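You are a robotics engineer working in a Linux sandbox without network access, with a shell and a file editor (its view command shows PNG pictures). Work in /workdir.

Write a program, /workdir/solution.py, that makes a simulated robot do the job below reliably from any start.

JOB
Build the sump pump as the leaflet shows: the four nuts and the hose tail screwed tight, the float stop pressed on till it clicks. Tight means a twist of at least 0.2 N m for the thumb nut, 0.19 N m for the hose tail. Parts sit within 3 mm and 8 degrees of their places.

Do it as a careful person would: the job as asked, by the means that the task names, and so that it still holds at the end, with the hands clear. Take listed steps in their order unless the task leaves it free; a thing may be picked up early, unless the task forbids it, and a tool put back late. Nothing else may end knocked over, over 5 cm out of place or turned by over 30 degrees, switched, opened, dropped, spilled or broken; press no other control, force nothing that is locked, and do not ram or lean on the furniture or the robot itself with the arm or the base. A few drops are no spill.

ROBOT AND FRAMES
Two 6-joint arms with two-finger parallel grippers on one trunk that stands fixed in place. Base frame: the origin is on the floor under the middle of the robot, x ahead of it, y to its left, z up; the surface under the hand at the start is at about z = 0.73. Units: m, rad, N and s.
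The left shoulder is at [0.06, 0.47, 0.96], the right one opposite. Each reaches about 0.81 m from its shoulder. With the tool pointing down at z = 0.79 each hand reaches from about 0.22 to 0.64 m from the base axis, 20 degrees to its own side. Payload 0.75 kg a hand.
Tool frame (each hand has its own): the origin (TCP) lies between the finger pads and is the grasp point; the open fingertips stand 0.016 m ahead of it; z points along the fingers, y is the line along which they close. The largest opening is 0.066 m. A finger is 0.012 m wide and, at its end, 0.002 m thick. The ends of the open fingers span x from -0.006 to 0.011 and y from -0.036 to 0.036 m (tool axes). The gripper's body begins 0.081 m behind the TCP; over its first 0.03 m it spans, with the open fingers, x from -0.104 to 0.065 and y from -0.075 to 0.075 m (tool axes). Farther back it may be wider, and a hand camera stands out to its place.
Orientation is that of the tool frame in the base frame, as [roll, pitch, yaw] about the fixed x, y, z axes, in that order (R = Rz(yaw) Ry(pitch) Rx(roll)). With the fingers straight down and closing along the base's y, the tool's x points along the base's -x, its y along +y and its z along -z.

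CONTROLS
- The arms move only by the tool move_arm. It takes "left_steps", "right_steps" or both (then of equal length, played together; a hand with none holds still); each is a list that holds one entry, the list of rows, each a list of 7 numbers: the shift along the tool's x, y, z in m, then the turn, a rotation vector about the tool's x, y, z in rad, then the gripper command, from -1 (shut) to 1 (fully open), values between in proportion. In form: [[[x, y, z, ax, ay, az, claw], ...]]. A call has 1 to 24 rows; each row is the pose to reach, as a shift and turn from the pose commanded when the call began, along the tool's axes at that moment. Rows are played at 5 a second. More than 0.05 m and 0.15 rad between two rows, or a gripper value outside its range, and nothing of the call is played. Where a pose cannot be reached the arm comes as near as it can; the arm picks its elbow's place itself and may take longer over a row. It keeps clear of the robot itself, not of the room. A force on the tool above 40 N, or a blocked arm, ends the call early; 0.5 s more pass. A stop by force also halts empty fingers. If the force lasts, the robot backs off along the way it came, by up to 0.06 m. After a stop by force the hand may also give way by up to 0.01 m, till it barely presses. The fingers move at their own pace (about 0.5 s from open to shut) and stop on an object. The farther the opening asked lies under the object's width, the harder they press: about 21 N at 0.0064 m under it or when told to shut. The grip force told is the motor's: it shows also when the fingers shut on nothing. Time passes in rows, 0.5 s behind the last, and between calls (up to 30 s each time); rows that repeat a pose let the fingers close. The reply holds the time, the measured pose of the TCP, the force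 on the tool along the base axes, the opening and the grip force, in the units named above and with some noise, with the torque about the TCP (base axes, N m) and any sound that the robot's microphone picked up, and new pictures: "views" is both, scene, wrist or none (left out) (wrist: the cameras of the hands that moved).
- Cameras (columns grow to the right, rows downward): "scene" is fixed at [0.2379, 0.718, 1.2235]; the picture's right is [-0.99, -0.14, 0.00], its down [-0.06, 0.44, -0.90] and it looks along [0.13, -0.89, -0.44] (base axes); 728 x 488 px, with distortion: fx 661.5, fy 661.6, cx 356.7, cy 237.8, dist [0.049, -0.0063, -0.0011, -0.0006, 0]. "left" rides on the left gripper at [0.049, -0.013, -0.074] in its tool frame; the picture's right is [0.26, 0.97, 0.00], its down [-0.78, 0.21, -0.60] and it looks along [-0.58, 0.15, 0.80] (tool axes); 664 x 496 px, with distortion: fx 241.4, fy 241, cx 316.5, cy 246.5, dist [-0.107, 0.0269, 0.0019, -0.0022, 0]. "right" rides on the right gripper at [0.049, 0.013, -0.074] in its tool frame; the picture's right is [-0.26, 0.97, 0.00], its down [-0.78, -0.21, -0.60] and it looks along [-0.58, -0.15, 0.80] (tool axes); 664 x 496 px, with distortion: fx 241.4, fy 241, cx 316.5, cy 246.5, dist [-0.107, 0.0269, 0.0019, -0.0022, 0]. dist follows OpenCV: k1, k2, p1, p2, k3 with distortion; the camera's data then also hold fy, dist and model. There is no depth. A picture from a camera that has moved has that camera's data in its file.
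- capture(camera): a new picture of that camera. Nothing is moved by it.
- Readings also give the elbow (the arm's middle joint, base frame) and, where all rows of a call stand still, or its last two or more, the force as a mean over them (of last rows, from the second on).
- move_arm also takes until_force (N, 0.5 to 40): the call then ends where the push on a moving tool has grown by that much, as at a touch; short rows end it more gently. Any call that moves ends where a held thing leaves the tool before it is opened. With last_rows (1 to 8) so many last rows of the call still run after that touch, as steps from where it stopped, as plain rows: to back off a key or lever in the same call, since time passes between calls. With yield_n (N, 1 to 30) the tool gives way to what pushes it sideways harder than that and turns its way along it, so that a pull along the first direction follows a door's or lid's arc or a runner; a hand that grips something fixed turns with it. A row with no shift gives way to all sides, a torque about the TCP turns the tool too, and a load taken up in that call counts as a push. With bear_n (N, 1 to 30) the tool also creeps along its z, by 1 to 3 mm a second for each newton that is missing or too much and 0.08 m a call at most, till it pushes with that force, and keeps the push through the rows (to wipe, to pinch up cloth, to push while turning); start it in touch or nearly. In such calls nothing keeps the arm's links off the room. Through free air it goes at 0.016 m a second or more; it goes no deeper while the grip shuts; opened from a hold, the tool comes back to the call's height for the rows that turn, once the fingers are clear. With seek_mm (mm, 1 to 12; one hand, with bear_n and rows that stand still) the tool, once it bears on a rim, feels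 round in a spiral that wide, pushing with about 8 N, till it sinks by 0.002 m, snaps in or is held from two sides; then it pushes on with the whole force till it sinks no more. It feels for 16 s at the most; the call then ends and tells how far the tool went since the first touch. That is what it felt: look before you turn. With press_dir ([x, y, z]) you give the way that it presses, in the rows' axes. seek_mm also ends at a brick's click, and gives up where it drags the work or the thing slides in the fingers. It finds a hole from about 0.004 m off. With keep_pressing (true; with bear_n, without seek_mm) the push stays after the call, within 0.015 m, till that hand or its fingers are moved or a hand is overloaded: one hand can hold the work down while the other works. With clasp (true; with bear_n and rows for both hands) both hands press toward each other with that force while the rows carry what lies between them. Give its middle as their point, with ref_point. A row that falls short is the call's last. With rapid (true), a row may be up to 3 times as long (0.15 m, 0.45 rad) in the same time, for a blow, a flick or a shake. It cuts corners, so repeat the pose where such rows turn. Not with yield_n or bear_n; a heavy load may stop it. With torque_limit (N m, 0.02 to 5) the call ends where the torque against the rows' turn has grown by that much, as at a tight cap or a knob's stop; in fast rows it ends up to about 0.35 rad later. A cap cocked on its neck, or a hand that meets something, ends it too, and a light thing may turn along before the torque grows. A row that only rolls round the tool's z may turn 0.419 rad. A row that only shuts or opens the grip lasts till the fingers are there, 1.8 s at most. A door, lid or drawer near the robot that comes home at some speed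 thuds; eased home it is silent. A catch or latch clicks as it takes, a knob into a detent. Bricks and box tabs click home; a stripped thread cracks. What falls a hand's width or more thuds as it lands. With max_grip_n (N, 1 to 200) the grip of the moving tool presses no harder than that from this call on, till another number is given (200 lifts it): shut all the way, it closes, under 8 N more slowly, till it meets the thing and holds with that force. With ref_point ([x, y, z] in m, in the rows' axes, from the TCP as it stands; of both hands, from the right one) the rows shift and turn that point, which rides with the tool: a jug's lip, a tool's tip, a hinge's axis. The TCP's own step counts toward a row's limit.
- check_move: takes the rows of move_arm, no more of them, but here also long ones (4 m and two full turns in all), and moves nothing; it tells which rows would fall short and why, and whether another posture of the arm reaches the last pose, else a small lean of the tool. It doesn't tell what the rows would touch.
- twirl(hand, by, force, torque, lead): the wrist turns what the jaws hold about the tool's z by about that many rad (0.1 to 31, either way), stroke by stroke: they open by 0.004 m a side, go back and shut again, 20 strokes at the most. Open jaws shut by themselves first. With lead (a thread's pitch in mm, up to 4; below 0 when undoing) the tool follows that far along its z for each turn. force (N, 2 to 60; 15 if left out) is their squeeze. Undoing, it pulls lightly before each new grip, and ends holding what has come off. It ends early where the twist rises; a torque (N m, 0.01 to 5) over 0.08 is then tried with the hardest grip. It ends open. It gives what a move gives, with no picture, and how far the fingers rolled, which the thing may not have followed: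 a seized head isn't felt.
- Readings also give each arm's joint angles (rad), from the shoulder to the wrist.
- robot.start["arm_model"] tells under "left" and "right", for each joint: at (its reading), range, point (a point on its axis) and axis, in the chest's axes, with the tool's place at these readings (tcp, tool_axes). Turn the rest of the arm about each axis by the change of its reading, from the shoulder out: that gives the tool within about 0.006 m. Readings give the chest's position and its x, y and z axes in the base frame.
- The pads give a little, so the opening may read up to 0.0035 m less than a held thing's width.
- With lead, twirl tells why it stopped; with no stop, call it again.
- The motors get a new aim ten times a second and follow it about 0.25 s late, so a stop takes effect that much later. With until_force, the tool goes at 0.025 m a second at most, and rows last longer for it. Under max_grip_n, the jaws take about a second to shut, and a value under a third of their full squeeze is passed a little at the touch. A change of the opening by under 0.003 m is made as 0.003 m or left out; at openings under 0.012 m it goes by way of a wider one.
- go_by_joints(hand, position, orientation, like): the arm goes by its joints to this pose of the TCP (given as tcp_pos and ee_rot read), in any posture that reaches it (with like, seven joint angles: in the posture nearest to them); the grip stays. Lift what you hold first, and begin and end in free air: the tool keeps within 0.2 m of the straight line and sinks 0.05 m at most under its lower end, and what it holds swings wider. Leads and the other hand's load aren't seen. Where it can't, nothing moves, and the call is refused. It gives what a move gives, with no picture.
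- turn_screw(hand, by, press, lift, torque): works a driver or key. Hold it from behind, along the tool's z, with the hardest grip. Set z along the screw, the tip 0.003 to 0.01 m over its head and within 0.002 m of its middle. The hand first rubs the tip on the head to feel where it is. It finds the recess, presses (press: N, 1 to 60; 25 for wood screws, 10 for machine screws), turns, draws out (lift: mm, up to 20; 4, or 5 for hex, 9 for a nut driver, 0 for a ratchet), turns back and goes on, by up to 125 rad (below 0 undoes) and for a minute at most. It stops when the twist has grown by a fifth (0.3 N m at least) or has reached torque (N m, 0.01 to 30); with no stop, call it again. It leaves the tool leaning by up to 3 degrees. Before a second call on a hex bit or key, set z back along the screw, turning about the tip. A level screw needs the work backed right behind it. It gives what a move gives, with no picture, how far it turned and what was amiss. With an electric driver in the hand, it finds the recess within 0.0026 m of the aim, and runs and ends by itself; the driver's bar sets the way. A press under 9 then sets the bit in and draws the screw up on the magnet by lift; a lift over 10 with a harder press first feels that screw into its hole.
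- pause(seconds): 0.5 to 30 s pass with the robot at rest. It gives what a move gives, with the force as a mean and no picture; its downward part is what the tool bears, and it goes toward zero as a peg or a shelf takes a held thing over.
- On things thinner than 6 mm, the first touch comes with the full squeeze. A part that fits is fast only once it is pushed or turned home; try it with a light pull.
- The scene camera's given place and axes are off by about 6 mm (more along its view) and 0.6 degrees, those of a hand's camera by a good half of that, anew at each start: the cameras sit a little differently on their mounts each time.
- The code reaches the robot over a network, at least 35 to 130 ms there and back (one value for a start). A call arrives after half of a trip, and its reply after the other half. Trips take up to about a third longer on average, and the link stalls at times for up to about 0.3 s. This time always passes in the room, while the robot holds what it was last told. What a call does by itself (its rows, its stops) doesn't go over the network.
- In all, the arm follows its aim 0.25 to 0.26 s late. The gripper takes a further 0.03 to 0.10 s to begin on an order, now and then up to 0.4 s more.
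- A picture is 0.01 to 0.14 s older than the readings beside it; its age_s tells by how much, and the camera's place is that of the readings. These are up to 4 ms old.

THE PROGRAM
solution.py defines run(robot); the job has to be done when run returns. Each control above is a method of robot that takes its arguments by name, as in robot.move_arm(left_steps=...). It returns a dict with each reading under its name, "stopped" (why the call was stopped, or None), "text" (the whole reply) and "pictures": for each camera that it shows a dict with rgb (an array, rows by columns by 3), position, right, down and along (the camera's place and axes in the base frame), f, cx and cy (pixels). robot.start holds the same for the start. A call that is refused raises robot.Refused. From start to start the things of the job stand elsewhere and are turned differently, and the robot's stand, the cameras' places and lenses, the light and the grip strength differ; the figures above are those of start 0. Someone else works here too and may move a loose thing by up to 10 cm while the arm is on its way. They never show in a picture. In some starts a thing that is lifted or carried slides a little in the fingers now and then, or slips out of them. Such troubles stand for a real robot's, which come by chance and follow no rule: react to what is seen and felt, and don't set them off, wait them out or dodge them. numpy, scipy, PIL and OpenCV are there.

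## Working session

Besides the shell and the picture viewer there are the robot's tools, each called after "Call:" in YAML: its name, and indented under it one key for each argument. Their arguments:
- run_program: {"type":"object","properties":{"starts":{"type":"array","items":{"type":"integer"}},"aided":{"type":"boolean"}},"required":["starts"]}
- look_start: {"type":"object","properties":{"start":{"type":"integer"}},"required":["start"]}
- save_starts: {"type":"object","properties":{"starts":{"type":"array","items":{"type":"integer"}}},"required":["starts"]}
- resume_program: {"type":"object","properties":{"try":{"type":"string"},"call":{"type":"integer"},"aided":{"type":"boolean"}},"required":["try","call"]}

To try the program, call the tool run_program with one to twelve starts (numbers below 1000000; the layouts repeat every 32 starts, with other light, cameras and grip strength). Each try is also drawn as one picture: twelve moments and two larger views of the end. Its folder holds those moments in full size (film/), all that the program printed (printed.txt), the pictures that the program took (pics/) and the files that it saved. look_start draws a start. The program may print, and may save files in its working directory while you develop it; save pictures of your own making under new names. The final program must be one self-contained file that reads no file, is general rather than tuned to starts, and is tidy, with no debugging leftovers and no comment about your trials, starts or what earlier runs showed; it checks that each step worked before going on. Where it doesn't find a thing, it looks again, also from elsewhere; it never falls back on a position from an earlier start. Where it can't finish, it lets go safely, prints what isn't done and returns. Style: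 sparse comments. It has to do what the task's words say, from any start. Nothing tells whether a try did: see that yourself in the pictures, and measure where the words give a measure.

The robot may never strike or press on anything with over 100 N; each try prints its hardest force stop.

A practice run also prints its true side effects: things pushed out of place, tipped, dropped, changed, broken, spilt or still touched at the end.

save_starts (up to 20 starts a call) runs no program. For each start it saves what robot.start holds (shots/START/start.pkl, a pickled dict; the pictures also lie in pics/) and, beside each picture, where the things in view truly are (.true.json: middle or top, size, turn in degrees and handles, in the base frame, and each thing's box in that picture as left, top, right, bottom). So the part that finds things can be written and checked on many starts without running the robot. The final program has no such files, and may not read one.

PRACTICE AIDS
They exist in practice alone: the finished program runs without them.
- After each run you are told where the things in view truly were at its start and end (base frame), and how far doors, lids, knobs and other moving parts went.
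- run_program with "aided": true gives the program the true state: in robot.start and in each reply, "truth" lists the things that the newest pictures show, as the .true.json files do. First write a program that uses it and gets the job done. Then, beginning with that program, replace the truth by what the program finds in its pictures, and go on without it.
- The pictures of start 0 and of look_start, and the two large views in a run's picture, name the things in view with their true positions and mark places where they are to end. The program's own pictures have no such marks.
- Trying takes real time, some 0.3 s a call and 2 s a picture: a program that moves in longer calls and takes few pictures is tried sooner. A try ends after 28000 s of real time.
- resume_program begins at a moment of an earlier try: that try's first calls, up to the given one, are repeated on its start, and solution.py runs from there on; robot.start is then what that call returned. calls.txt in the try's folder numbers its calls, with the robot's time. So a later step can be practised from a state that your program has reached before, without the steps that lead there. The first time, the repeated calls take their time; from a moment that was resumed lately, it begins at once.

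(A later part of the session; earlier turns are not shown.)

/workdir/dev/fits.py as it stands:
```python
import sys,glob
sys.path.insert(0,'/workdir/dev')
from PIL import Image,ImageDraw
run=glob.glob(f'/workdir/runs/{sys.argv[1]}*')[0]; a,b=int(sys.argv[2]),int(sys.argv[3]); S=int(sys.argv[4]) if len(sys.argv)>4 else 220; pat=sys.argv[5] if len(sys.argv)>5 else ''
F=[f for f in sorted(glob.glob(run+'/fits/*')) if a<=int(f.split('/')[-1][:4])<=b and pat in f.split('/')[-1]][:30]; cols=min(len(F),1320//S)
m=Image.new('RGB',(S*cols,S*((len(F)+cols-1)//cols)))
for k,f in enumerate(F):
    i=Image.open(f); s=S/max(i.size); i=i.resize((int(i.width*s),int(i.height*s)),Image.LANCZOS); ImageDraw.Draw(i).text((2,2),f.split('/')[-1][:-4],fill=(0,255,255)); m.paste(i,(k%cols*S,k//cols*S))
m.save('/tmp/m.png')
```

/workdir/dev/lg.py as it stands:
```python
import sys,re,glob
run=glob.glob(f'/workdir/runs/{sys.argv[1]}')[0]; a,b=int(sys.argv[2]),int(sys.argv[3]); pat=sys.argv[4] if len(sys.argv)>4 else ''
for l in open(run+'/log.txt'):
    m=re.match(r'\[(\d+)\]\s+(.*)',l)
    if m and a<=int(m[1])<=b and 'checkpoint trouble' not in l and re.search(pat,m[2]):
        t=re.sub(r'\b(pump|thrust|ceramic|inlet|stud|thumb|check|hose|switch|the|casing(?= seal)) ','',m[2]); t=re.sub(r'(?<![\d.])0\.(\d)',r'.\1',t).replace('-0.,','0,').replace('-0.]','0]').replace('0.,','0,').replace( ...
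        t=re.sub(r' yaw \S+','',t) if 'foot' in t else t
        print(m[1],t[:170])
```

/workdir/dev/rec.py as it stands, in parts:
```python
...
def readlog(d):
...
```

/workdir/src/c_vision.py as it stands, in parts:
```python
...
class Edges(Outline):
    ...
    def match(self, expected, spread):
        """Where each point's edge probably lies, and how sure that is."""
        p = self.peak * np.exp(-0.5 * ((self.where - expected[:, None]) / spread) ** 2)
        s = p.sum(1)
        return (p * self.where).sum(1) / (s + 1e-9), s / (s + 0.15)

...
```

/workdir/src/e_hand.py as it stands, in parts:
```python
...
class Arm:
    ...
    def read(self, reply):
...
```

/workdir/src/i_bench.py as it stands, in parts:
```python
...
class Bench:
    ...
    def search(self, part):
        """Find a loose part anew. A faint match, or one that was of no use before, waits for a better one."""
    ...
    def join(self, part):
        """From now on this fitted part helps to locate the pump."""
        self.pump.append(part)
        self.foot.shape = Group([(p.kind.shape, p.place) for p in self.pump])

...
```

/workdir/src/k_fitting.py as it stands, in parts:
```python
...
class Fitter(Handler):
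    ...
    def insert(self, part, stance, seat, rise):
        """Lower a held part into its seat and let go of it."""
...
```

```bash
cd /workdir; python3 dev/sum.py 043
```

```text
043_start65 last 03casing@259 t412 real576 cpu45 | 02bush@220:w,w,w,T189(the thrust bush does not go in) | chk,chk,T315(the impeller fell off),NOPLAN,T315(no way was found to move the impeller),NOPLAN,T369(no way was found to move the impeller),NOPLAN,T423(no way was found to move the impeller),T487(the impeller is not where it was),T545(the impeller is not where it was),T601(the impeller is not where it was),ABORT
043_start69 last 18stop@1273 t1869 real3144 cpu139 | 00shaft@94:w,w 02bush@206:T144(something is in the way of the fingers at the thrust bush),T155(something is in the way of the fingers at the thrust bush),T165(something is in the way of the fingers at the thrust bush) 08washer@428:w 11nut@615:5.50/45/-0.1 12nut@776:5.00/46/-0.5 13nut@884:5/40/-0.5 14nut@1005:5.00/33/0.0 15valve@1063:R 16tail@1179:R,5/20/-0.0 18stop@1273:h1268(snap) | 
043_start74 last 18stop@1331 t1978 real3339 cpu128 | 00shaft@129:w,w,T104(the ceramic shaft does not go in),w 01screen@181:w,w 06motor@391:w,w 07washer@442:w,w,T423(the stud washer does not go in) 08washer@478:w 11nut@665:w,5/42/-0.3 12nut@784:w,5/42/0.2 13nut@978:5.50/48/-0.3 14nut@1087:w,5/33/-0.1 15valve@1126:w,w 16tail@1241:R,5/21/-0.2 18stop@1331:h1326(snap) | 
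043_start76 last 04impeller@486 t831 real1121 cpu121 | 02bush@374:R,T171(the thrust bush is not where it was),T181(the thrust bush is not where it was),T197(the thrust bush is not where it was),T213(the thrust bush is not where it was),T274(the thrust bush is not where it was),T342(the right arm cannot reach a pose) 03casing@445:R,w | T522(the casing seal does not sit right),T534(the casing seal is not seen in the fingers),ABORT
043_start78 last 18stop@1400 t2147 real3506 cpu135 | 02bush@201:T169(the right arm cannot reach a pose),w 08washer@437:w 09washer@467:w 10washer@548:T485(the stud washer has to be aimed anew),T487(the stud washer has to be aimed anew),R,w,w,w 11nut@670:5/41/-0.6 12nut@789:5/41/-0.6 13nut@1027:5/110/-0.6 14nut@1148:!1042,T1042(the right arm: stopped in row 13 (right hand): the held thing ),5/31/-0.1 15valve@1209:R,w 16tail@1319:R,5/20/-0.3 18stop@1400:h1395(snap) | 
043_start79 last 18stop@1308 t1957 real3189 cpu145 | 02bush@193:w 03casing@254:R 04impeller@323:w,w,T293(the impeller does not go in) 06motor@423:!392,T392(the right arm: stopped in row 7 (right hand): the arm was bloc) 11nut@668:5/43/-0.4 12nut@784:5/41/-0.2 13nut@973:5/45/0.1 14nut@1090:5/31/-0.1 15valve@1130:w,w 16tail@1226:5/21/-0.2 18stop@1308:h1303(snap) | 
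043_start82 last 18stop@1400 t2132 real3333 cpu163 | 01screen@121:w 04impeller@252:w 09washer@412:w 10washer@452:w,w 11nut@579:5/45/-0.4 12nut@703:w,5/41/-0.9 13nut@864:5/43/-0.3 14nut@986:5.00/34/-0.3 15valve@1206:NOPLAN,R,NOPLAN,T1018(no way was found to move the check valve),NOPLAN,T1022(no way was found to move the check valve),NOPLAN,T1026(no way was found to move the check valve),NOPLAN,T1030(no way was found to move the check valve),NOPLAN,T1034(no way was found to move the check valve),NOPLAN,T1083(no way was found to move the check valve),R 16tail@1305:T1231(the hose tail has to be aimed anew),5/20/-0.4 18stop@1400:h1396(snap) | 
043_start84 last 18stop@1410 t2212 real3526 cpu178 | 00shaft@110:w 02bush@201:T163(the right arm cannot reach a pose),w,w,w 04impeller@318:T248(the impeller is not where it was),h269(thud; stoppe),T269(the right arm: stopped in row 8 (right hand): the held thing l) 05seal@362:T320(the casing seal is not where it was),w 06motor@435:R 07washer@486:h448(thud; stoppe),T448(the left arm: stopped in row 8 (left hand): the held thing lef) 08washer@516:w 09washer@584:R,w,w 10washer@630:T587(the stud washer is not where it was) 11nut@758:5/41/-0.6 12nut@917:R,5/42/-0.1 13nut@1081:5/43/-0.8 14nut@1185:5/31/0.2 16tail@1323:!1230,T1230(the left arm: stopped in row 9 (left hand): the held thing lef),5/20/-0.7 18stop@1410:h1406(snap) | 
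043_start87 last 04impeller@343 t576 real821 cpu66 | 00shaft@131:w,w,T107(the ceramic shaft does not go in),w,w 01screen@168:w 03casing@287:R 04impeller@343:T293(the impeller is not where it was) | T381(the casing seal does not sit right),NOPLAN,T381(no way was found to move the casing seal),NOPLAN,T385(no way was found to move the casing seal),NOPLAN,T389(no way was found to move the casing seal),NOPLAN,T393(no way was found to move the casing seal),NOPLAN,T397(no way was found to move the casing seal),ABORT
043_start88 last 04impeller@300 t494 real710 cpu69 | 02bush@221:NOPLAN,R,NOPLAN,T176(no way was found to move the thrust bush) 04impeller@300:T273(the right arm cannot reach a pose) | T332(the casing seal does not sit right),NOPLAN,T332(no way was found to move the casing seal),NOPLAN,T337(no way was found to move the casing seal),NOPLAN,T341(no way was found to move the casing seal),NOPLAN,T345(no way was found to move the casing seal),NOPLAN,T349(no way was found to move the casing seal),ABORT
043_start91 last 17float@1446 t2465 real3629 cpu325 | 00shaft@88:w 01screen@204:T105(the inlet screen is not where it was) 02bush@257:T218(the right arm cannot reach a pose),w,w,w,w,w 04impeller@347:w,w 07washer@469:w 08washer@500:w 10washer@557:w 11nut@714:T573(something is in the way of the fingers at the thumb nut),5/44/-0.8 12nut@871:R,w,5/41/-0.5 13nut@1001:5/41/-0.4 14nut@1108:5/30/0.2 15valve@1182:T1134(the check valve does not go in),R 16tail@1399:T1243(the hose tail is not where it was),5/20/0.6 | T1521(the float stop did not click),T1538(the float stop did not click),T1554(the float stop did not click),ABORT
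043_start94 last 18stop@1205 t1909 real3073 cpu154 | 01screen@139:T95(the inlet screen is not where it was) 03casing@249:R 08washer@425:w,w 09washer@464:w 11nut@620:5.50/41/-0.0 12nut@738:5/41/-0.6 13nut@851:5/41/-0.4 14nut@949:5/30/0.5 15valve@1024:R,NOPLAN,T985(no way was found to move the check valve) 16tail@1114:5/20/-0.2 18stop@1205:h1200(snap) | 
```

```bash
cd /workdir; export OMP_NUM_THREADS=1 OPENBLAS_NUM_THREADS=1; python3 dev/lg.py 043_start87 343 385; python3 dev/lg.py 043_start88 312 332; python3 dev/lg.py 043_start76 500 534;  python3 dev/fits.py 043_start87 355 381 300 seal
```

```text
343 see foot .68 1117 col .45 [0,.2,0.] [.1,-.1,.1] e -.6,.4,1.0 tilt .9/1
343 see impeller .79 110 col .58 [.2,-.2,.1] [2.7,1.,0.] e .1,.3,.4 tilt 1.0/1
343 CHECK impeller True [.2,-.2,.1] [2.7,1.,0.]
343 checkpoint 04impeller call 343 t 576.00 real 821 cpu 66
343 PLAN seal .7 direct take right .1 at [642.2,-180.6,751.5] grasp 24 lean 24 w 5 put right .0 at [457.3,-117.7,826.3] grasp 24 lean 25 w 5
346 see seal .86 165 col 1.00 [1.,-.3,-.2] [0,.5,0] e -.2,.3,-.1 tilt .5/0
349 see seal .83 197 col 1.00 [.1,.1,.2] [.1,-.2,0.] e -.4,.4,.0 tilt .3/0
353 at [1.2,.9,.9]
354 grip 3.90 5.00 32.50
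356 see seal .91 129 col .96 [-1.1,.2,.5] [-.4,.8,-.7] e -.1,.3,-.7 tilt 1.7/2
356 PLAN seal .0 direct take - put right .0 at [457.3,-117.7,826.3] grasp 25 lean 26 w 4
358 see seal .84 128 col .99 [-.3,.3,.2] [.2,.3,-.2] e -.2,.6,.0 tilt 1.4/2
358 see foot .77 835 col .43 [-.3,0,-.9] [0,-.6,0.] e -.7,.7,.1 tilt .6/1
358 see casing .74 553 col .92 [0,0,0.] [0,0,0] e -.4,1.1,-.6 tilt .6/1 yaw 5/5.0
361 see seal .79 127 col .99 [-.3,.2,.3] [.1,-.1,-.3] e -.4,1.3,1.1 tilt .8/1
361 see foot .75 795 col .41 [-.1,.5,0.] [0,0,0.] e -.8,1.2,.1 tilt .6/1
361 see casing .73 518 col .91 [0,0,0.] [0,0,0] e -.5,1.6,-.5 tilt .5/1 yaw 5/5.0
365 see seal .79 126 col .97 [-.3,.2,.3] [.3,-.1,-.3] e -1.6,.9,1.3 tilt .5/1
365 see foot .71 899 col .44 [.1,-.3,.1] [.1,0,-.1] e -.7,.9,.3 tilt .6/1
365 see casing .70 561 col .90 [-.1,0,.1] [0,0,.1] e -.5,1.2,-.3 tilt .6/1 yaw 5/5.0
368 start [-1.,-.6,10.5] [.1,.2,0]
369 lower 7.48 [1.1,-.1,8.9] [.3,-.5,1.1]
370 lower 4.48 [1.9,.8,6.9] [.7,.0,3.2]
371 lower 1.48 [2.4,.1,4.9] [-1.6,-.9,3.9]
372 lower .00 [1.5,-.6,3.3] [-.5,-.2,3.6]
373 lower .00 [1.5,-.6,3.1] [-.5,-.7,7.7]
374 see seal .70 122 col .96 [-.5,0,2.1] [-3.9,-.3,-1.4] e -1.6,1.5,1.3 tilt 4.5/6
374 left -3.34 [.9,-.6,5.2] [-4.,-.8,-1.7]
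379 see foot .67 812 col .43 [-.3,.2,-.1] [-.4,-.1,-.2] e -1.1,1.3,.1 tilt .7/1
379 see seal .73 134 col .95 [2.1,-2.8,3.8] [-5.1,-3.8,0.] e -.7,1.4,.8 tilt 7.1/8
379 CHECK seal True [2.1,-2.8,3.8] [-5.1,-3.8,0.]
381 see foot .64 1084 col .62 [-.5,-.3,-1.1] [-.5,-1.,0.] e -1.8,1.1,-.2 tilt 1.1/1
381 see seal .80 166 col 1.00 [2.8,-3.1,3.5] [-.4,-.8,0.] e -.5,1.4,.2 tilt 1.9/8
381 CHECK seal True [2.8,-3.1,3.5] [-.4,-.8,0.]
381 TROUBLE seal does not sit right
381 PLAN seal None
381 TROUBLE no way was found to move seal
385 inspect seal .77
385 found seal .77 [460.2,-116.6,795.6] 5.88 True e -.8,1.4,.6 tilt 5.9/8
385 PLAN seal None
385 TROUBLE no way was found to move seal
314 see seal .80 125 col .99 [-.1,0,0.] [0,0,-.1] e -3.2,-.8,1.0 tilt .5/0
314 see foot .73 975 col .51 [.1,-.1,0] [0,-.1,0.] e -2.1,-1.1,.4 tilt .3/0
314 see casing .70 638 col .97 [0,0,-.1] [0,0,0] e -2.6,-1.0,-.7 tilt .3/0 yaw -91/-91.0
317 see seal .80 125 col .99 [-.1,0,.1] [.1,.1,0] e -2.6,-.5,.3 tilt .4/0
317 see foot .74 897 col .48 [-.1,.2,.2] [.1,0,0] e -1.9,-1.0,.6 tilt .3/0
317 see casing .70 561 col .95 [0,-.1,0] [0,0,0.] e -2.6,-.9,-.5 tilt .3/0 yaw -91/-91.0
320 start [-.1,1.4,9.9] [.1,.1,.1]
321 lower 6.94 [1.1,-.5,8.1] [.5,-.2,1.6]
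322 lower 3.94 [1.7,.4,6.7] [-.2,-.6,2.1]
323 lower .94 [3.,-.7,5.2] [-.4,-1.1,3.7]
324 lower .00 [3.3,-.6,4.8] [-.8,-.3,5.3]
325 see seal .75 124 col .97 [-.1,-.1,.2] [-.5,-.2,-.3] e -2.2,-1.2,.4 tilt 1.0/2
325 left -3.49 [3.1,-.7,5.] [-.3,-1.,-.4]
330 see foot .64 901 col .55 [-.7,-.2,-.6] [.1,-.2,-.1] e -2.3,-.2,-.0 tilt .0/0
330 see seal .82 186 col .94 [3.3,-.8,3.6] [-1.9,-5.3,0.] e -2.5,-.4,.4 tilt 5.7/7
330 CHECK seal True [3.3,-.8,3.6] [-1.9,-5.3,0.]
332 see foot .71 923 col .57 [.8,-.7,0.] [.2,-.2,.2] e -3.2,-.8,-.0 tilt .3/0
332 see seal .82 166 col .99 [3.8,-1.2,3.2] [-.2,-.7,0.] e -2.6,-.9,-.0 tilt .8/7
332 CHECK seal True [3.8,-1.2,3.2] [-.2,-.7,0.]
332 TROUBLE seal does not sit right
332 PLAN seal None
332 TROUBLE no way was found to move seal
500 see seal .88 125 col .96 [-1.1,.3,2.1] [-3.5,-1.7,-1.7] e -2.4,2.8,-1.1 tilt 3.5/4
500 PLAN seal .1 direct take - put right .1 at [492.1,.8,826.2] grasp 23 lean 23 w 4
502 see seal .82 126 col .99 [-.2,.2,.3] [.3,0,-.2] e -2.6,.9,-.2 tilt .3/0
502 see foot .72 803 col .52 [-.6,0,-.4] [-.5,.3,-.1] e -2.2,.8,-.4 tilt .6/0
502 see casing .72 526 col .95 [0,.1,0] [0,0,0] e -2.5,1.5,-1.5 tilt .6/0 yaw -91/-91.0
505 see seal .83 124 col .99 [-.1,.1,.2] [.1,-.2,-.1] e -2.6,1.2,.1 tilt .6/0
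505 see foot .71 1032 col .53 [.1,.4,.1] [.1,0,0.] e -1.9,.6,-.3 tilt .5/0
505 see casing .70 500 col .95 [0,0,0] [0,0,0] e -2.2,1.4,-1.4 tilt .5/0 yaw -91/-91.0
508 see seal .83 123 col .99 [-.2,.1,.1] [0,.3,-.1] e -2.8,1.5,.0 tilt .8/0
508 see foot .70 930 col .45 [-.4,0,.5] [.1,0,0] e -2.0,1.0,.2 tilt .4/0
508 see casing .66 566 col .94 [0,-.1,0.] [0,0,.1] e -2.3,1.7,-.9 tilt .4/0 yaw -91/-91.0
510 start [0,-.3,11.3] [0,0,.1]
511 lower 8.25 [-.7,-.4,7.7] [1.0,.2,1.1]
512 lower 5.25 [-.5,-.9,7.2] [-3.4,-4.4,2.8]
513 lower 2.25 [1.2,-.9,4.9] [.1,-.2,-.4]
514 lower .00 [2.6,-.9,4.7] [1.4,.2,4.2]
515 see seal .71 125 col .99 [-.1,0,.3] [-.4,-.3,-.2] e -2.4,.8,-.0 tilt 1.0/2
515 see seal .71 126 col .99 [-.2,0,.4] [-.3,-.2,-.1] e -2.5,.8,.0 tilt .9/2
515 left -3.48 [2.5,-.9,5.] [-.4,-1.,-.4]
520 see foot .61 977 col .53 [-.6,-.2,-.6] [.3,-.2,-.3] e -2.4,1.8,-.4 tilt .1/0
520 see seal .74 137 col .92 [4.1,-2.,4.4] [-3.4,-7.,0.] e -3.3,.8,.8 tilt 7.8/10
520 CHECK seal True [4.1,-2.,4.4] [-3.4,-7.,0.]
522 see foot .67 920 col .56 [.7,-.6,-.3] [.5,-.2,.2] e -3.4,1.3,-.4 tilt .5/0
522 see seal .82 166 col 1.00 [5.2,-2.5,2.3] [.2,.9,0.] e -2.8,.8,-1.2 tilt .7/10
522 CHECK seal True [5.2,-2.5,2.3] [.2,.9,0.]
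522 TROUBLE seal does not sit right
522 PLAN seal 2.4 direct take right 1.4 at [496.2,3.8,792.3] grasp 36 lean 35 w 5 put right .1 at [490.5,2.1,826.] grasp 36 lean 36 w 5
525 see seal .58 170 col .88 [1.4,.9,-.9] [-4.9,-2.8,0] e -3.5,2.3,-2.1 tilt 5.3/10
528 see seal .73 167 col .96 [-.9,-.8,2.1] [-2.8,-2.7,0.] e -2.4,1.1,.1 tilt 9.0/10
531 at [.6,-.6,.5]
532 grip 5.00 5.00 32.60
534 see seal .19 143 col .30 [-2.6,1.2,5.5] [9.6,.1,6.] e -6.4,3.7,-9.6 tilt 4.5/27
534 see seal .21 163 col .23 [9.7,-2.,-12.5] [-8.3,.3,-8.2] e 1.9,15.6,-26.0 tilt 16.3/27
534 TROUBLE seal is not seen in fingers
534 ABORT trouble534
```

View /tmp/m.png

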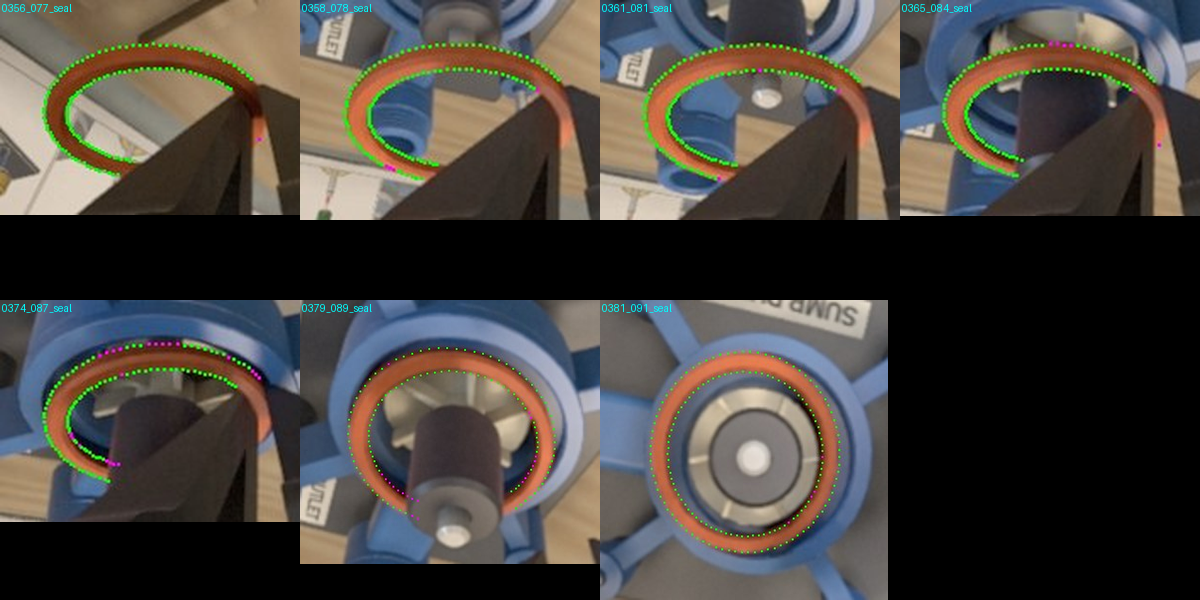

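```bash
cd /workdir; cat > dev/seat.py <<'E'
import sys,glob,re
# prints the insertion trace of one kind in all runs
kind=sys.argv[1]
for pat in sys.argv[2:]:
  for run in sorted(glob.glob(f'/workdir/runs/{pat}*')):
    try: L=open(run+'/log.txt').read().split('\n')
    except FileNotFoundError: continue
    cur=None; out=[]
    for l in L:
        m=re.match(r'\[(\d+)\]\s+(.*)',l)
        if not m: continue
        c,t=m.groups()
        if t.startswith('PLAN'):
            cur=kind in t[:22]
            if cur and 'take -' in t and 'direct' in t: w=re.search(r'put (\w).* grasp (\d+) lean (\d+)',t); out.append(f'\n  {c} {w[1]} g{w[2]} l{w[3]}')
        if not cur: continue
        v=re.findall(r'\[([^\]]*)\]',t)
        f=lambda s:','.join('%.0f'%float(x) if abs(float(x))>=10 else '%.1f'%float(x) for x in s.split(',')).replace('0.','.').replace('-.0','0')
        if t.startswith('start'): out.append('S'+f(v[0]))
        elif t.startswith('lower'): out.append('|'+f(v[0]))
        elif t.startswith('wiggle'): out.append('W'+f(v[0]))
        elif t.startswith('left'): out.append('L'+f(v[0]))
        elif t.startswith('CHECK'): out.append('C'+('' if 'True' in t else '?')+f(v[0])+'/'+f(v[1]))
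        elif t.startswith('TROUBLE'): out.append('T('+t[8:][-22:]+')')
    print(run.split('/')[-1],' '.join(out))
E
python3 dev/seat.py seal 041 043
```

```text
041_start34 
  302 r g1 l1 S-.6,.7,9.9 |1.6,.8,7.8 |-.1,.5,5.1 |.0,.5,5.1 |.2,.5,5.1 L.2,.3,4.9 C-1.4,.8,3.9/.2,1.2,0 C-1.5,.3,3.2/.2,.5,0
041_start36 
  276 r g12 l12 S-.9,-.5,11 |.6,-.1,7.0 |.9,-1.3,5.2 |.6,-1.2,3.6 |1.1,-1.4,2.8 |.1,-1.1,2.7 L-.3,-1.2,3.6 C.2,-1.4,3.3/-3.2,.0,0
041_start37 
041_start40 
  273 r g2 l2 S-.2,.5,12 |1.0,-.4,9.0 |-.1,-.2,4.8 |.1,0,4.5 |1.8,.6,3.9 |2.0,1.2,3.6 L2.1,.8,3.6 C1.2,-.1,2.5/-.1,-1.5,.0
041_start43 
  431 r g2 l2 S-.3,.4,11 |.2,-.8,9.4 |.1,-1.3,6.0 |.0,-1.3,4.5 |.1,-1.5,3.5 |.2,-1.5,3.4 L.3,-2.0,3.5 C.0,-1.8,3.1/-2.1,-1.1,.0
041_start44 
041_start45 
  325 r g2 l1 S.2,0,11 |.7,-.4,8.5 |0,.6,5.8 |.4,.5,4.7 |.5,.5,4.9 L.4,.5,4.9 C-.5,.2,1.2/1.6,1.1,.0
041_start47 
  302 r g1 l1 S-.3,-.4,11 |.4,.0,7.8 |.4,.2,4.1 |.8,.1,4.0 |.8,.1,4.0 |2.0,.2,4.0 L2.0,.2,4.1 C1.4,.7,2.7/-1.2,-.4,.0 T(mp motor was not found) T(mp motor was not found) T(mp motor was not found) T(mp motor was not found) T(mp motor was not found) T(mp motor was not found) T(mp motor was not found)
041_start55 
  305 r g24 l24 S-.3,.9,12 |.6,.7,9.7 |.1,.6,7.4 |3.2,1.0,7.5 |4.0,2.0,7.1 W.6,-.2,3.7 |1.6,.1,3.3 |1.8,.1,3.3 |1.8,.1,3.2 L1.4,.1,4.0 C2.8,-1.9,1.9/-3.2,-.3,.0
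041_start56 
  284 r g26 l26 S0,-.3,11 |-1.2,1.0,7.3 |.9,-.9,6.2 |.2,-.8,3.6 |.6,-.9,3.3 |.8,-1.1,2.7 L-2.3,.5,10 T(ng seal does not go in) 
  301 r g20 l20 T(s now the measured one) T(ing seal was not found) T(ing seal was not found) T(ing seal was not found) T(ing seal was not found) T(ing seal was not found)
041_start59 
041_start61 
  307 r g1 l1 S-.8,.1,11 |.6,-.9,8.1 |1.3,-.4,5.6 |.8,-.4,4.8 |1.2,-.5,4.8 L1.0,-.5,4.9 C1.4,-.5,3.1/.9,-.6,.0
043_start65 
043_start69 
  310 r g0 l1 S1.4,-.1,11 |.2,.2,7.7 |.5,.0,5.5 |.8,.0,4.9 |1.5,-.1,5.0 L1.6,-.1,5.1 C1.5,.2,3.0/-.9,-1.2,0
043_start74 
  318 r g2 l1 S-.2,.2,11 |-.5,-.5,9.0 |.3,-.6,5.2 |.0,-1.5,4.3 |.2,-1.6,2.8 |.4,-1.5,1.7 L.4,-2.1,2.3 C-.2,-1.8,3.8/-2.1,-2.2,0 C-.1,-2.2,3.5/-.8,.1,0
043_start76 
  500 r g23 l23 S.0,-.3,11 |-.7,-.4,7.7 |-.5,-.9,7.2 |1.2,-.9,4.9 |2.6,-.9,4.7 L2.5,-.9,5.0 C4.1,-2.0,4.4/-3.4,-7.0,.0 C5.2,-2.5,2.3/.2,.9,.0 T(eal does not sit right) T(ot seen in the fingers)
043_start78 
  304 r g6 l6 S.1,-.1,11 |-.3,-1.0,7.4 |.6,0,6.4 |1.8,.4,6.0 |2.0,.3,5.9 L2.1,.3,5.8 C1.7,.8,3.0/1.1,-1.7,.0
043_start79 
  335 r g2 l2 S-.2,-.1,11 |0,-.1,7.7 |-.7,-.1,5.6 |-.7,-.1,5.6 |-.5,-.1,5.7 L-.4,-.2,5.4 C-1.3,-.1,2.8/-1.7,1.1,0
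043_start82 
  263 r g2 l2 S-1.1,0,8.9 |.7,-.7,5.0 |1.2,-.9,4.8 |1.7,-.9,4.8 L1.6,-.9,4.8 C1.4,-.5,2.9/.4,-1.6,0
043_start84 T(al is not where it was) 
  336 r g13 l13 S.5,-.2,13 |.1,-.8,9.4 |1.4,-.8,6.6 |3.2,-1.2,6.6 |3.9,-1.0,6.4 W.3,1.0,3.8 |.9,1.0,3.0 |1.0,1.0,2.3 |.3,1.2,2.4 L.1,1.3,4.0 C-.1,1.9,2.7/3.5,.9,0
043_start87 
  356 r g25 l26 S-1.0,-.6,10 |1.1,-.1,8.9 |1.9,.8,6.9 |2.4,.1,4.9 |1.5,-.6,3.3 |1.5,-.6,3.1 L.9,-.6,5.2 C2.1,-2.8,3.8/-5.1,-3.8,.0 C2.8,-3.1,3.5/-.4,-.8,.0 T(eal does not sit right) T(o move the casing seal) T(o move the casing seal) T(o move the casing seal) T(o move the casing seal) T(o move the casing seal)
043_start88 
  309 r g23 l23 S-.1,1.4,9.9 |1.1,-.5,8.1 |1.7,.4,6.7 |3.0,-.7,5.2 |3.3,-.6,4.8 L3.1,-.7,5.0 C3.3,-.8,3.6/-1.9,-5.3,.0 C3.8,-1.2,3.2/-.2,-.7,.0 T(eal does not sit right) T(o move the casing seal) T(o move the casing seal) T(o move the casing seal) T(o move the casing seal) T(o move the casing seal)
043_start91 
  360 r g6 l6 S.9,-.5,12 |1.2,-.6,12 |-.3,-1.0,5.5 |-.7,-.6,3.7 |-.6,-.7,3.5 |.1,-.9,3.4 |.1,-.8,3.2 L0,-.8,3.2 C-.4,.1,.9/-.7,.4,.0
043_start94 
  305 r g1 l1 S.4,-.9,11 |-.9,-.9,7.0 |.4,-.4,5.0 |1.4,-.4,4.8 |1.4,-.5,4.6 L1.4,-.4,4.6 C1.0,-.8,3.0/.5,-1.6,.0
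```

```bash
cd /workdir; cat > /tmp/s1.py <<'E'
import sys,glob,re,pickle,numpy as np
sys.path.insert(0,'/workdir/dev'); from rec import readlog
for run in sorted(glob.glob('/workdir/runs/04[13]_*')):
    T=open(run+'/log.txt').read(); m=re.search(r'\[(\d+)\] CHECK casing seal',T)
    if not m: continue
    c0=int(m[1]); L=readlog(run); out=[]; last=None
    for k in range(c0,len(L)):
        tr=L[k][2].get('truth') or []
        s=[t for t in tr if t['name']=='casing seal']; f=[t for t in tr if t['name']=='pump foot']; mo=[t for t in tr if t['name']=='pump motor']
        if s and f:
            y=np.radians(f[0]['yaw']); ctr=np.array(f[0]['centre'])+0.005*np.array([np.cos(y),np.sin(y),0])
            d=(np.array(s[0]['centre'])-ctr)*1e3; key=(round(d[0]),round(d[1]),s[0]['centre'][2],s[0]['tilt'], mo and mo[0]['centre'][2])
            if key[2:]!=last: out.append(f'{k}:{key}'); last=key[2:]
    print(run[-11:],' '.join(out[:5]))
print(s,f)
E
python3 /tmp/s1.py
```

```text
041_start34 323:(-1, -1, 0.795, 4, 0.781) 345:(-1, -1, 0.795, 4, 0.832) 347:(-1, -1, 0.795, 4, 0.878) 349:(-1, -1, 0.795, 4, 0.874) 352:(-1, -1, 0.795, 4, 0.861)
041_start36 298:(1, 0, 0.796, 5, 0.781) 317:(1, 0, 0.796, 5, 0.827) 318:(1, 0, 0.796, 5, 0.828) 319:(1, 0, 0.796, 5, 0.874) 320:(1, 0, 0.796, 5, 0.872)
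041_start40 295:(1, -1, 0.795, 4, 0.781) 304:(1, -1, 0.795, 4, 0.834) 305:(1, -1, 0.795, 4, 0.835) 306:(1, -1, 0.795, 4, 0.901) 307:(1, -1, 0.795, 4, 0.882)
041_start43 453:(1, -1, 0.796, 5, 0.781) 462:(1, -1, 0.796, 5, 0.875) 463:(1, -1, 0.796, 5, 0.876) 464:(1, -1, 0.796, 5, 0.878) 465:(1, -1, 0.796, 5, 0.879)
041_start45 345:(0, -1, 0.793, 0, 0.781) 365:(0, -1, 0.793, 0, 0.876) 367:(0, -1, 0.793, 0, 0.883) 369:(0, -1, 0.793, 0, 0.877) 370:(0, -1, 0.793, 0, 0.88)
041_start47 324:(2, 0, 0.795, 4, 0.779)
041_start55 330:(4, 0, 0.795, 8, 0.781) 371:(4, 0, 0.795, 8, 0.833) 373:(4, 0, 0.795, 8, 0.88) 375:(4, 0, 0.795, 8, 0.876) 378:(4, 0, 0.795, 8, 0.858)
041_start61 328:(1, 0, 0.795, 4, 0.781) 337:(1, 0, 0.795, 4, 0.835) 339:(1, 0, 0.795, 4, 0.882) 341:(1, 0, 0.795, 4, 0.874) 342:(1, 0, 0.795, 4, 0.873)
043_start69 331:(2, 0, 0.795, 4, 0.781) 339:(2, 0, 0.795, 4, 0.836) 341:(2, 0, 0.795, 4, 0.881) 343:(2, 0, 0.795, 4, 0.88) 344:(2, 0, 0.795, 4, 0.879)
043_start74 337:(1, -1, 0.796, 5, 0.778) 355:(1, -1, 0.796, 5, 0.846) 357:(1, -1, 0.796, 5, 0.882) 358:(1, -1, 0.796, 5, 0.881) 360:(1, -1, 0.796, 5, 0.876)
043_start76 520:(5, 2, 0.796, 10, 0.781) 530:(4, 2, 0.796, 9, 0.781) 532:(8, -3, 0.811, 27, 0.781) 533:(7, -4, 0.857, 27, 0.781)
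043_start78 325:(1, 1, 0.796, 5, 0.781) 343:(1, 1, 0.796, 5, 0.833) 344:(1, 1, 0.796, 5, 0.834) 345:(1, 1, 0.796, 5, 0.878) 346:(1, 1, 0.796, 5, 0.88)
043_start79 357:(-1, -2, 0.795, 4, 0.775) 390:(-1, -2, 0.795, 4, 0.835) 392:(-1, -2, 0.795, 4, 0.847) 393:(-1, -2, 0.795, 4, 0.861) 394:(-1, -2, 0.795, 4, 0.859)
043_start82 283:(1, 0, 0.795, 4, 0.781) 291:(1, 0, 0.795, 4, 0.835) 292:(1, 0, 0.795, 4, 0.836) 293:(1, 0, 0.795, 4, 0.88) 295:(1, 0, 0.795, 4, 0.872)
043_start84 362:(-1, 1, 0.795, 4, 0.781) 382:(-1, 1, 0.795, 4, 0.829) 384:(-1, 1, 0.795, 4, 0.839) 386:(-1, 1, 0.795, 4, 0.787) 387:(-1, 1, 0.795, 4, 0.79)
043_start87 379:(3, 0, 0.795, 8, 0.781)
043_start88 330:(3, 1, 0.796, 7, 0.781)
043_start91 386:(0, -1, 0.791, 1, 0.78) 406:(0, -1, 0.791, 1, 0.849) 408:(0, -1, 0.791, 1, 0.88) 409:(0, -1, 0.791, 1, 0.877) 411:(0, -1, 0.791, 1, 0.866)
043_start94 325:(2, 0, 0.795, 4, 0.781) 333:(2, 0, 0.795, 4, 0.835) 335:(2, 0, 0.795, 4, 0.882) 337:(2, 0, 0.795, 4, 0.874) 338:(2, 0, 0.795, 4, 0.875)
[{'name': 'casing seal', 'centre': [0.401, -0.122, 0.793], 'size': [0.059, 0.059, 0.005], 'yaw': -139.0, 'tilt': 0, 'foot_top_z': [0.791, 0.796]}] [{'name': 'pump foot', 'centre': [0.4, -0.117, 0.794], 'size': [0.24, 0.136, 0.105], 'yaw': -92.0, 'tilt': 0, 'foot_top_z': [0.742, 0.847]}]
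```

```bash
cd /workdir; cat > /tmp/s1.py <<'E'
import sys,glob,re,pickle,numpy as np
sys.path.insert(0,'/workdir/dev'); from rec import readlog
for run in sorted(glob.glob('/workdir/runs/04[13]_*')):
    T=open(run+'/log.txt').read(); m=re.search(r'\[(\d+)\] CHECK casing seal',T)
    if not m: continue
    c0=int(m[1]); L=readlog(run); out=[]; last=None; lastk=0
    mo=re.search(r'\[(\d+)\] checkpoint 06motor',T); mz=[]
    for k in range(c0,len(L)):
        tr=L[k][2].get('truth') or []
        s=[t for t in tr if t['name']=='casing seal']; f=[t for t in tr if t['name']=='pump foot']; m=[t for t in tr if t['name']=='pump motor']
        if m and mo and k>=int(mo[1]):
            key=(m[0]['centre'][2],m[0]['tilt'])
            if not mz or mz[-1][1]!=key: mz.append((k,key))
        if s and f:
            y=np.radians(f[0]['yaw']); ctr=np.array(f[0]['centre'])+0.005*np.array([np.cos(y),np.sin(y),0])
            d=(np.array(s[0]['centre'])-ctr)*1e3; key=(round(d[0]),round(d[1]),s[0]['centre'][2],s[0]['tilt']); lastk=k
            if key[2:]!=last: out.append(f'{k}:{key}'); last=key[2:]
    print(run[-11:],' '.join(out[:8]),'last',lastk,'motor',mz[:5])
E
python3 /tmp/s1.py
```

```text
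041_start34 323:(-1, -1, 0.795, 4) 363:(0, -1, 0.793, 0) last 1219 motor [(370, (0.835, 0))]
041_start36 298:(1, 0, 0.796, 5) 338:(0, 0, 0.793, 0) last 1324 motor [(345, (0.835, 0))]
041_start40 295:(1, -1, 0.795, 4) 323:(1, -1, 0.793, 0) 378:(0, -1, 0.793, 1) 379:(0, -1, 0.793, 0) 626:(1, 0, 0.793, 1) 627:(0, 1, 0.793, 0) 643:(0, 0, 0.793, 2) 645:(1, 1, 0.793, 0) last 1062 motor [(330, (0.835, 0)), (378, (0.835, 1)), (379, (0.835, 0)), (626, (0.835, 1)), (627, (0.835, 0))]
041_start43 453:(1, -1, 0.796, 5) 485:(0, 0, 0.793, 0) 986:(0, 0, 0.793, 1) 987:(0, 0, 0.793, 0) 988:(0, -1, 0.794, 2) 989:(-1, 0, 0.793, 0) 991:(0, 0, 0.793, 1) 992:(-1, 0, 0.793, 0) last 1099 motor [(493, (0.835, 0)), (986, (0.835, 1)), (987, (0.835, 0)), (988, (0.835, 2)), (989, (0.835, 0))]
041_start45 345:(0, -1, 0.793, 0) last 1111 motor [(390, (0.835, 0))]
041_start47 324:(2, 0, 0.795, 4) last 760 motor []
041_start55 330:(4, 0, 0.795, 8) 389:(3, 0, 0.796, 2) 391:(1, 0, 0.792, 1) last 1249 motor [(399, (0.834, 1)), (832, (0.833, 1))]
041_start61 328:(1, 0, 0.795, 4) 354:(1, 0, 0.795, 3) 355:(0, 0, 0.793, 0) last 1387 motor [(362, (0.835, 0))]
043_start69 331:(2, 0, 0.795, 4) 362:(1, -1, 0.793, 0) last 1274 motor [(369, (0.835, 0))]
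043_start74 337:(1, -1, 0.796, 5) 383:(0, 0, 0.793, 0) last 1332 motor [(391, (0.835, 0))]
043_start76 520:(5, 2, 0.796, 10) 530:(4, 2, 0.796, 9) 532:(8, -3, 0.811, 27) 533:(7, -4, 0.857, 27) last 534 motor []
043_start78 325:(1, 1, 0.796, 5) 364:(0, 0, 0.793, 0) last 1401 motor [(371, (0.835, 0))]
043_start79 357:(-1, -2, 0.795, 4) 416:(-1, -1, 0.793, 0) last 1309 motor [(423, (0.835, 0))]
043_start82 283:(1, 0, 0.795, 4) 311:(0, 0, 0.795, 3) 312:(0, 0, 0.793, 0) last 1401 motor [(319, (0.835, 0))]
043_start84 362:(-1, 1, 0.795, 4) 428:(1, 0, 0.793, 0) 479:(1, -1, 0.793, 1) 480:(1, 0, 0.793, 0) 543:(1, -1, 0.793, 1) 544:(1, -1, 0.793, 0) 658:(1, -1, 0.793, 1) 662:(0, -1, 0.793, 0) last 1411 motor [(435, (0.835, 0)), (479, (0.835, 1)), (480, (0.835, 0)), (543, (0.835, 1)), (544, (0.835, 0))]
043_start87 379:(3, 0, 0.795, 8) last 397 motor []
043_start88 330:(3, 1, 0.796, 7) last 349 motor []
043_start91 386:(0, -1, 0.791, 1) last 1554 motor [(436, (0.833, 1))]
043_start94 325:(2, 0, 0.795, 4) 354:(1, 0, 0.793, 0) last 1206 motor [(361, (0.835, 0))]
```

```bash
cd /workdir; export OMP_NUM_THREADS=1 OPENBLAS_NUM_THREADS=1; python3 dev/lg.py 043_start65 60 222 | grep -v "see foot"; python3 dev/fits.py 043_start65 150 222 200 'bush|shaft' 
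```

```text
66 at [-1.1,0,-.1]
67 grip 51.90 52.60 24.00
78 checkpoint near call 78 t 167.00 real 237 cpu 31
78 PLAN shaft .6 direct take left .0 at [536.3,20.9,741.8] grasp 24 lean 24 w 8 put left .0 at [391.4,-39.5,758.4] grasp 24 lean 24 w 8
82 see shaft .75 60 col .99 [3.3,-3.,-.5] [-.8,-.3,0.] e -10.3,-5.1,-.7 tilt .7/0
85 see shaft .71 93 col .99 [.2,.2,.3] [-.2,-.4,0.] e -10.1,-4.8,-.5 tilt 1.0/0
91 at [0,1.,1.]
92 grip 6.70 8.00 24.10
94 see shaft .73 39 col .99 [2.3,-.1,.9] [-.2,-1.7,0.] e -9.5,-4.9,-.9 tilt 2.4/1
94 PLAN shaft .0 direct take - put left .0 at [391.4,-39.5,758.4] grasp 22 lean 23 w 7
96 see shaft .86 39 col .99 [-.1,0,0.] [0,.1,0.] e -11.0,-1.2,-.8 tilt 1.0/1
99 see shaft .86 39 col .99 [.1,0,-.1] [0,-.1,0] e -11.2,-1.2,-.8 tilt .9/1
102 start [-.7,-.6,18.] [-.2,.1,0]
103 lower 15.04 [.2,-.1,15.9] [.1,-.7,.6]
104 lower 12.04 [0,.2,12.2] [.7,.3,.8]
105 lower 9.04 [.8,.5,10.5] [.0,.0,1.9]
106 lower 6.04 [.8,.4,7.5] [.5,-.8,.7]
107 lower 5.70 [.7,.4,7.2] [.3,-.4,.9]
108 lower 2.18 [.8,.5,3.] [.0,.4,1.0]
109 lower -2.82 [1.1,.6,-.9] [-.5,.8,4.4]
110 lower -5.00 [1.8,.6,-.9] [.1,.6,5.5]
111 see shaft .80 28 col .98 [.4,.1,.2] [.1,-.2,0] e -11.1,-1.4,-.6 tilt 1.1/1
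111 left -5.24 [2.1,.6,-.7] [.1,-.6,.1]
116 see shaft .85 39 col .99 [0,0,-.8] [.2,-.4,0] e -11.8,-1.1,-.7 tilt .9/0
116 CHECK shaft True [0,0,-.8] [.2,-.4,0]
116 checkpoint 00shaft call 116 t 219.10 real 295 cpu 33
116 PLAN screen .4 direct take left .0 at [516.1,78.7,740.6] grasp 12 lean 12 w 58 put left .1 at [389.8,-38.6,754.6] grasp 12 lean 12 w 58
118 see screen .71 216 col .62 [1.,-3.8,.3] [-.7,-.5,0] e -9.8,-4.6,-.6 tilt .8/0
120 see screen .60 302 col .60 [-.5,.3,1.1] [-.2,.2,0] e -9.9,-3.9,.5 tilt 1.0/0
123 at [.4,-.7,.6]
124 grip 56.80 57.80 24.30
126 see screen .56 267 col .71 [-.2,.2,-.2] [.1,-.5,0.] e -8.8,-4.3,-1.1 tilt .9/0
126 PLAN screen .1 direct take - put left .1 at [389.8,-38.6,754.6] grasp 11 lean 11 w 57
128 see screen .62 267 col .94 [-1.,-.2,1.] [-.8,1.2,0.] e -10.0,-1.3,.4 tilt 2.2/1
131 see screen .64 267 col .93 [-.3,.1,.2] [.1,.5,0.] e -10.6,-1.1,.2 tilt .6/1
137 see screen .66 250 col .99 [0,0,0] [-.1,-.2,0.] e -10.6,-1.1,1.1 tilt .6/1
140 start [-.8,1.,21.8] [.2,.3,0.]
141 lower 18.76 [-.6,.3,16.6] [-.3,1.5,1.0]
142 lower 15.76 [-.4,.5,14.4] [.2,.3,.8]
143 lower 12.76 [.3,.2,12.7] [.8,-.7,.9]
144 lower 9.76 [.6,.7,10.5] [-3.3,4.6,.1]
145 lower 9.20 [.6,.7,10.4] [-4.0,4.4,1.1]
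146 lower 5.38 [.4,.1,4.8] [.0,-1.0,.9]
147 lower .38 [.6,.5,0] [-.9,.6,3.5]
148 lower -4.62 [.9,.5,-.2] [-2.6,3.6,8.2]
149 lower -5.00 [.8,.5,-.4] [-3.3,6.0,8.3]
150 see screen .72 194 col .99 [-.1,0,0] [.2,.5,0] e -10.8,-.9,.2 tilt .4/1
150 left -4.95 [.6,.5,-.5] [.1,.3,.1]
155 see screen .86 168 col .99 [.5,0,-.6] [-.4,0,0.] e -10.4,-1.2,.5 tilt .9/0
155 CHECK screen True [.5,0,-.6] [-.4,0,0.]
155 checkpoint 01screen call 155 t 262.90 real 357 cpu 35
155 PLAN bush 1.5 direct take left .8 at [289.8,168.9,741.2] grasp 12 lean 12 w 17 put left .5 at [391.2,-38.8,771.8] grasp 12 lean 12 w 17
157 see bush .81 52 col .86 [1.4,1.1,-2.3] [-.1,.3,0] e -7.8,4.0,-2.6 tilt .2/0
160 see bush .83 73 col .85 [.3,.5,.8] [-.1,.1,0.] e -7.5,4.5,-1.9 tilt .4/0
163 at [-.2,-1.1,-.9]
164 grip 15.70 16.80 23.60
166 see bush .80 51 col .98 [-.3,.5,1.1] [.2,-.4,0.] e -7.8,3.8,-2.8 tilt .9/1
166 PLAN bush .6 direct take - put left .6 at [391.2,-38.8,771.8] grasp 12 lean 12 w 16
168 see bush .73 51 col .94 [-.3,-.1,.1] [.1,.9,0.] e -8.8,-4.4,-1.3 tilt 1.4/1
168 see shaft .82 23 col .99 [0,0,0] [.4,-.4,0.] e -10.3,-3.6,.2 tilt .7/0
172 see bush .83 51 col .83 [-.1,0,.2] [-.3,-.9,0.] e -10.1,-3.6,-1.6 tilt 1.9/2
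172 see shaft .81 30 col .99 [0,0,0] [-.1,-.1,0.] e -11.5,-1.8,-.2 tilt .7/0
175 start [-.4,.3,64.2] [0,.1,.1]
176 lower 61.24 [-.4,-.1,64.3] [2.1,-1.1,-.5]
177 lower 58.24 [1.1,.6,58.5] [1.0,-1.4,4.6]
178 lower 55.24 [2.2,1.1,58.4] [1.8,-2.1,5.2]
179 lower 52.30 [2.,1.,55.] [.8,-.1,8.8]
180 lower 49.96 [1.7,1.1,54.5] [-.1,-1.4,7.0]
181 wiggle 1.50 [-.1,.9,52.4] [2.5,-3.1,.5]
182 lower 52.30 [.6,.3,56.3] [.0,1.7,-1.1]
183 lower 51.31 [.1,-.3,52.4] [3.2,-4.5,-.5]
184 lower 46.31 [1.2,.9,51.8] [-.1,-.4,5.1]
185 wiggle 1.50 [0,1.5,51.8] [2.5,-3.3,1.6]
186 lower 46.80 [1.4,1.2,51.5] [-2.6,4.3,3.0]
187 wiggle 3.00 [.4,2.7,51.9] [2.9,-4.0,1.0]
188 lower 46.86 [.4,2.8,51.5] [1.4,-.3,6.2]
189 see bush .45 48 col .78 [1.,.2,.6] [.7,-3.2,0] e -10.3,-3.6,-1.8 tilt 4.2/21
189 see bush .69 53 col .79 [1.,-.1,2.4] [.2,-17.2,-.1] e -10.6,-2.5,-.2 tilt 18.2/21
189 left 49.45 [1.4,2.7,53.9] [.6,-17.7,.1]
189 TROUBLE bush does not go in
190 PLAN bush 1.9 direct take - put left 1.9 at [390.3,-39.,771.6] grasp 6 lean 6 w 16
193 see bush .72 55 col .87 [-.1,0,.1] [.2,-1.1,0.] e -9.9,-.4,-1.0 tilt .5/2
193 see shaft .18 12 col .99 [0,0,0.] [1.5,-.9,0] e -46.5,-41.8,36.5 tilt 1.7/90
196 see bush .69 55 col .89 [0,.1,.1] [.4,-.5,0.] e -10.0,-1.2,-.7 tilt .3/1
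196 see shaft .21 10 col .95 [0,-.1,0.] [.1,0,0] e -45.9,-42.7,37.0 tilt .6/90
199 start [.6,-.1,63.5] [.1,-.1,.1]
200 lower 60.47 [1.2,.5,56.2] [-.5,-.7,1.2]
201 lower 57.47 [1.8,2.4,51.4] [-3.2,5.3,.0]
202 lower 54.47 [1.5,1.8,51.6] [-.3,1.1,-2.0]
203 lower 52.30 [2.1,1.,47.6] [-2.5,3.7,-.2]
204 lower 42.55 [.9,1.4,37.3] [-1.3,-.4,-.3]
205 lower 37.55 [.1,-.1,37.2] [1.0,-1.5,-1.2]
206 lower 32.55 [-.4,-.3,31.9] [.3,-1.9,.6]
207 lower 27.55 [.3,.5,25.1] [-1.1,.8,.8]
208 lower 22.55 [-.4,.2,21.3] [.8,-.8,.7]
209 lower 17.55 [-.4,-.3,16.3] [.3,-1.1,.2]
210 lower 12.55 [1.9,2.7,6.7] [-2.3,3.3,1.3]
211 lower 7.55 [-1.4,-1.4,7.3] [-1.1,1.0,.0]
212 lower 2.55 [-.9,-.2,2.1] [.0,-.1,1.9]
213 lower -2.45 [-1.6,-1.3,1.4] [.3,-.9,10.7]
214 lower -5.00 [-1.7,-1.3,1.5] [-1.2,4.0,7.5]
215 see bush .76 40 col .89 [.1,0,0] [-.1,-.8,0.] e -10.7,-.6,-.4 tilt 1.0/2
215 left -3.05 [-1.6,-1.4,1.5] [-.4,-.4,0]
220 see bush .84 31 col .97 [-1.8,-2.9,-1.9] [1.6,-.8,0.] e -10.2,-.5,-1.8 tilt 1.5/0
220 CHECK bush True [-1.8,-2.9,-1.9] [1.6,-.8,0.]
220 checkpoint 02bush call 220 t 361.60 real 503 cpu 40
220 PLAN casing .6 direct take left .0 at [499.7,231.9,741.4] grasp 0 lean 0 w 18 put left .2 at [392.4,-38.1,771.6] grasp 0 lean 0 w 18
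222 see casing .77 644 col .96 [-3.3,-1.8,.2] [0,.5,-.1] e -9.3,-4.6,-.8 tilt .5/0 yaw 73/73.0Traceback (most recent call last):
  File "/workdir/dev/fits.py", line 6, in <module>
    m=Image.new('RGB',(S*cols,S*((len(F)+cols-1)//cols)))
                                 ~~~~~~~~~~~~~~~^^~~~~
ZeroDivisionError: integer division or modulo by zero
```

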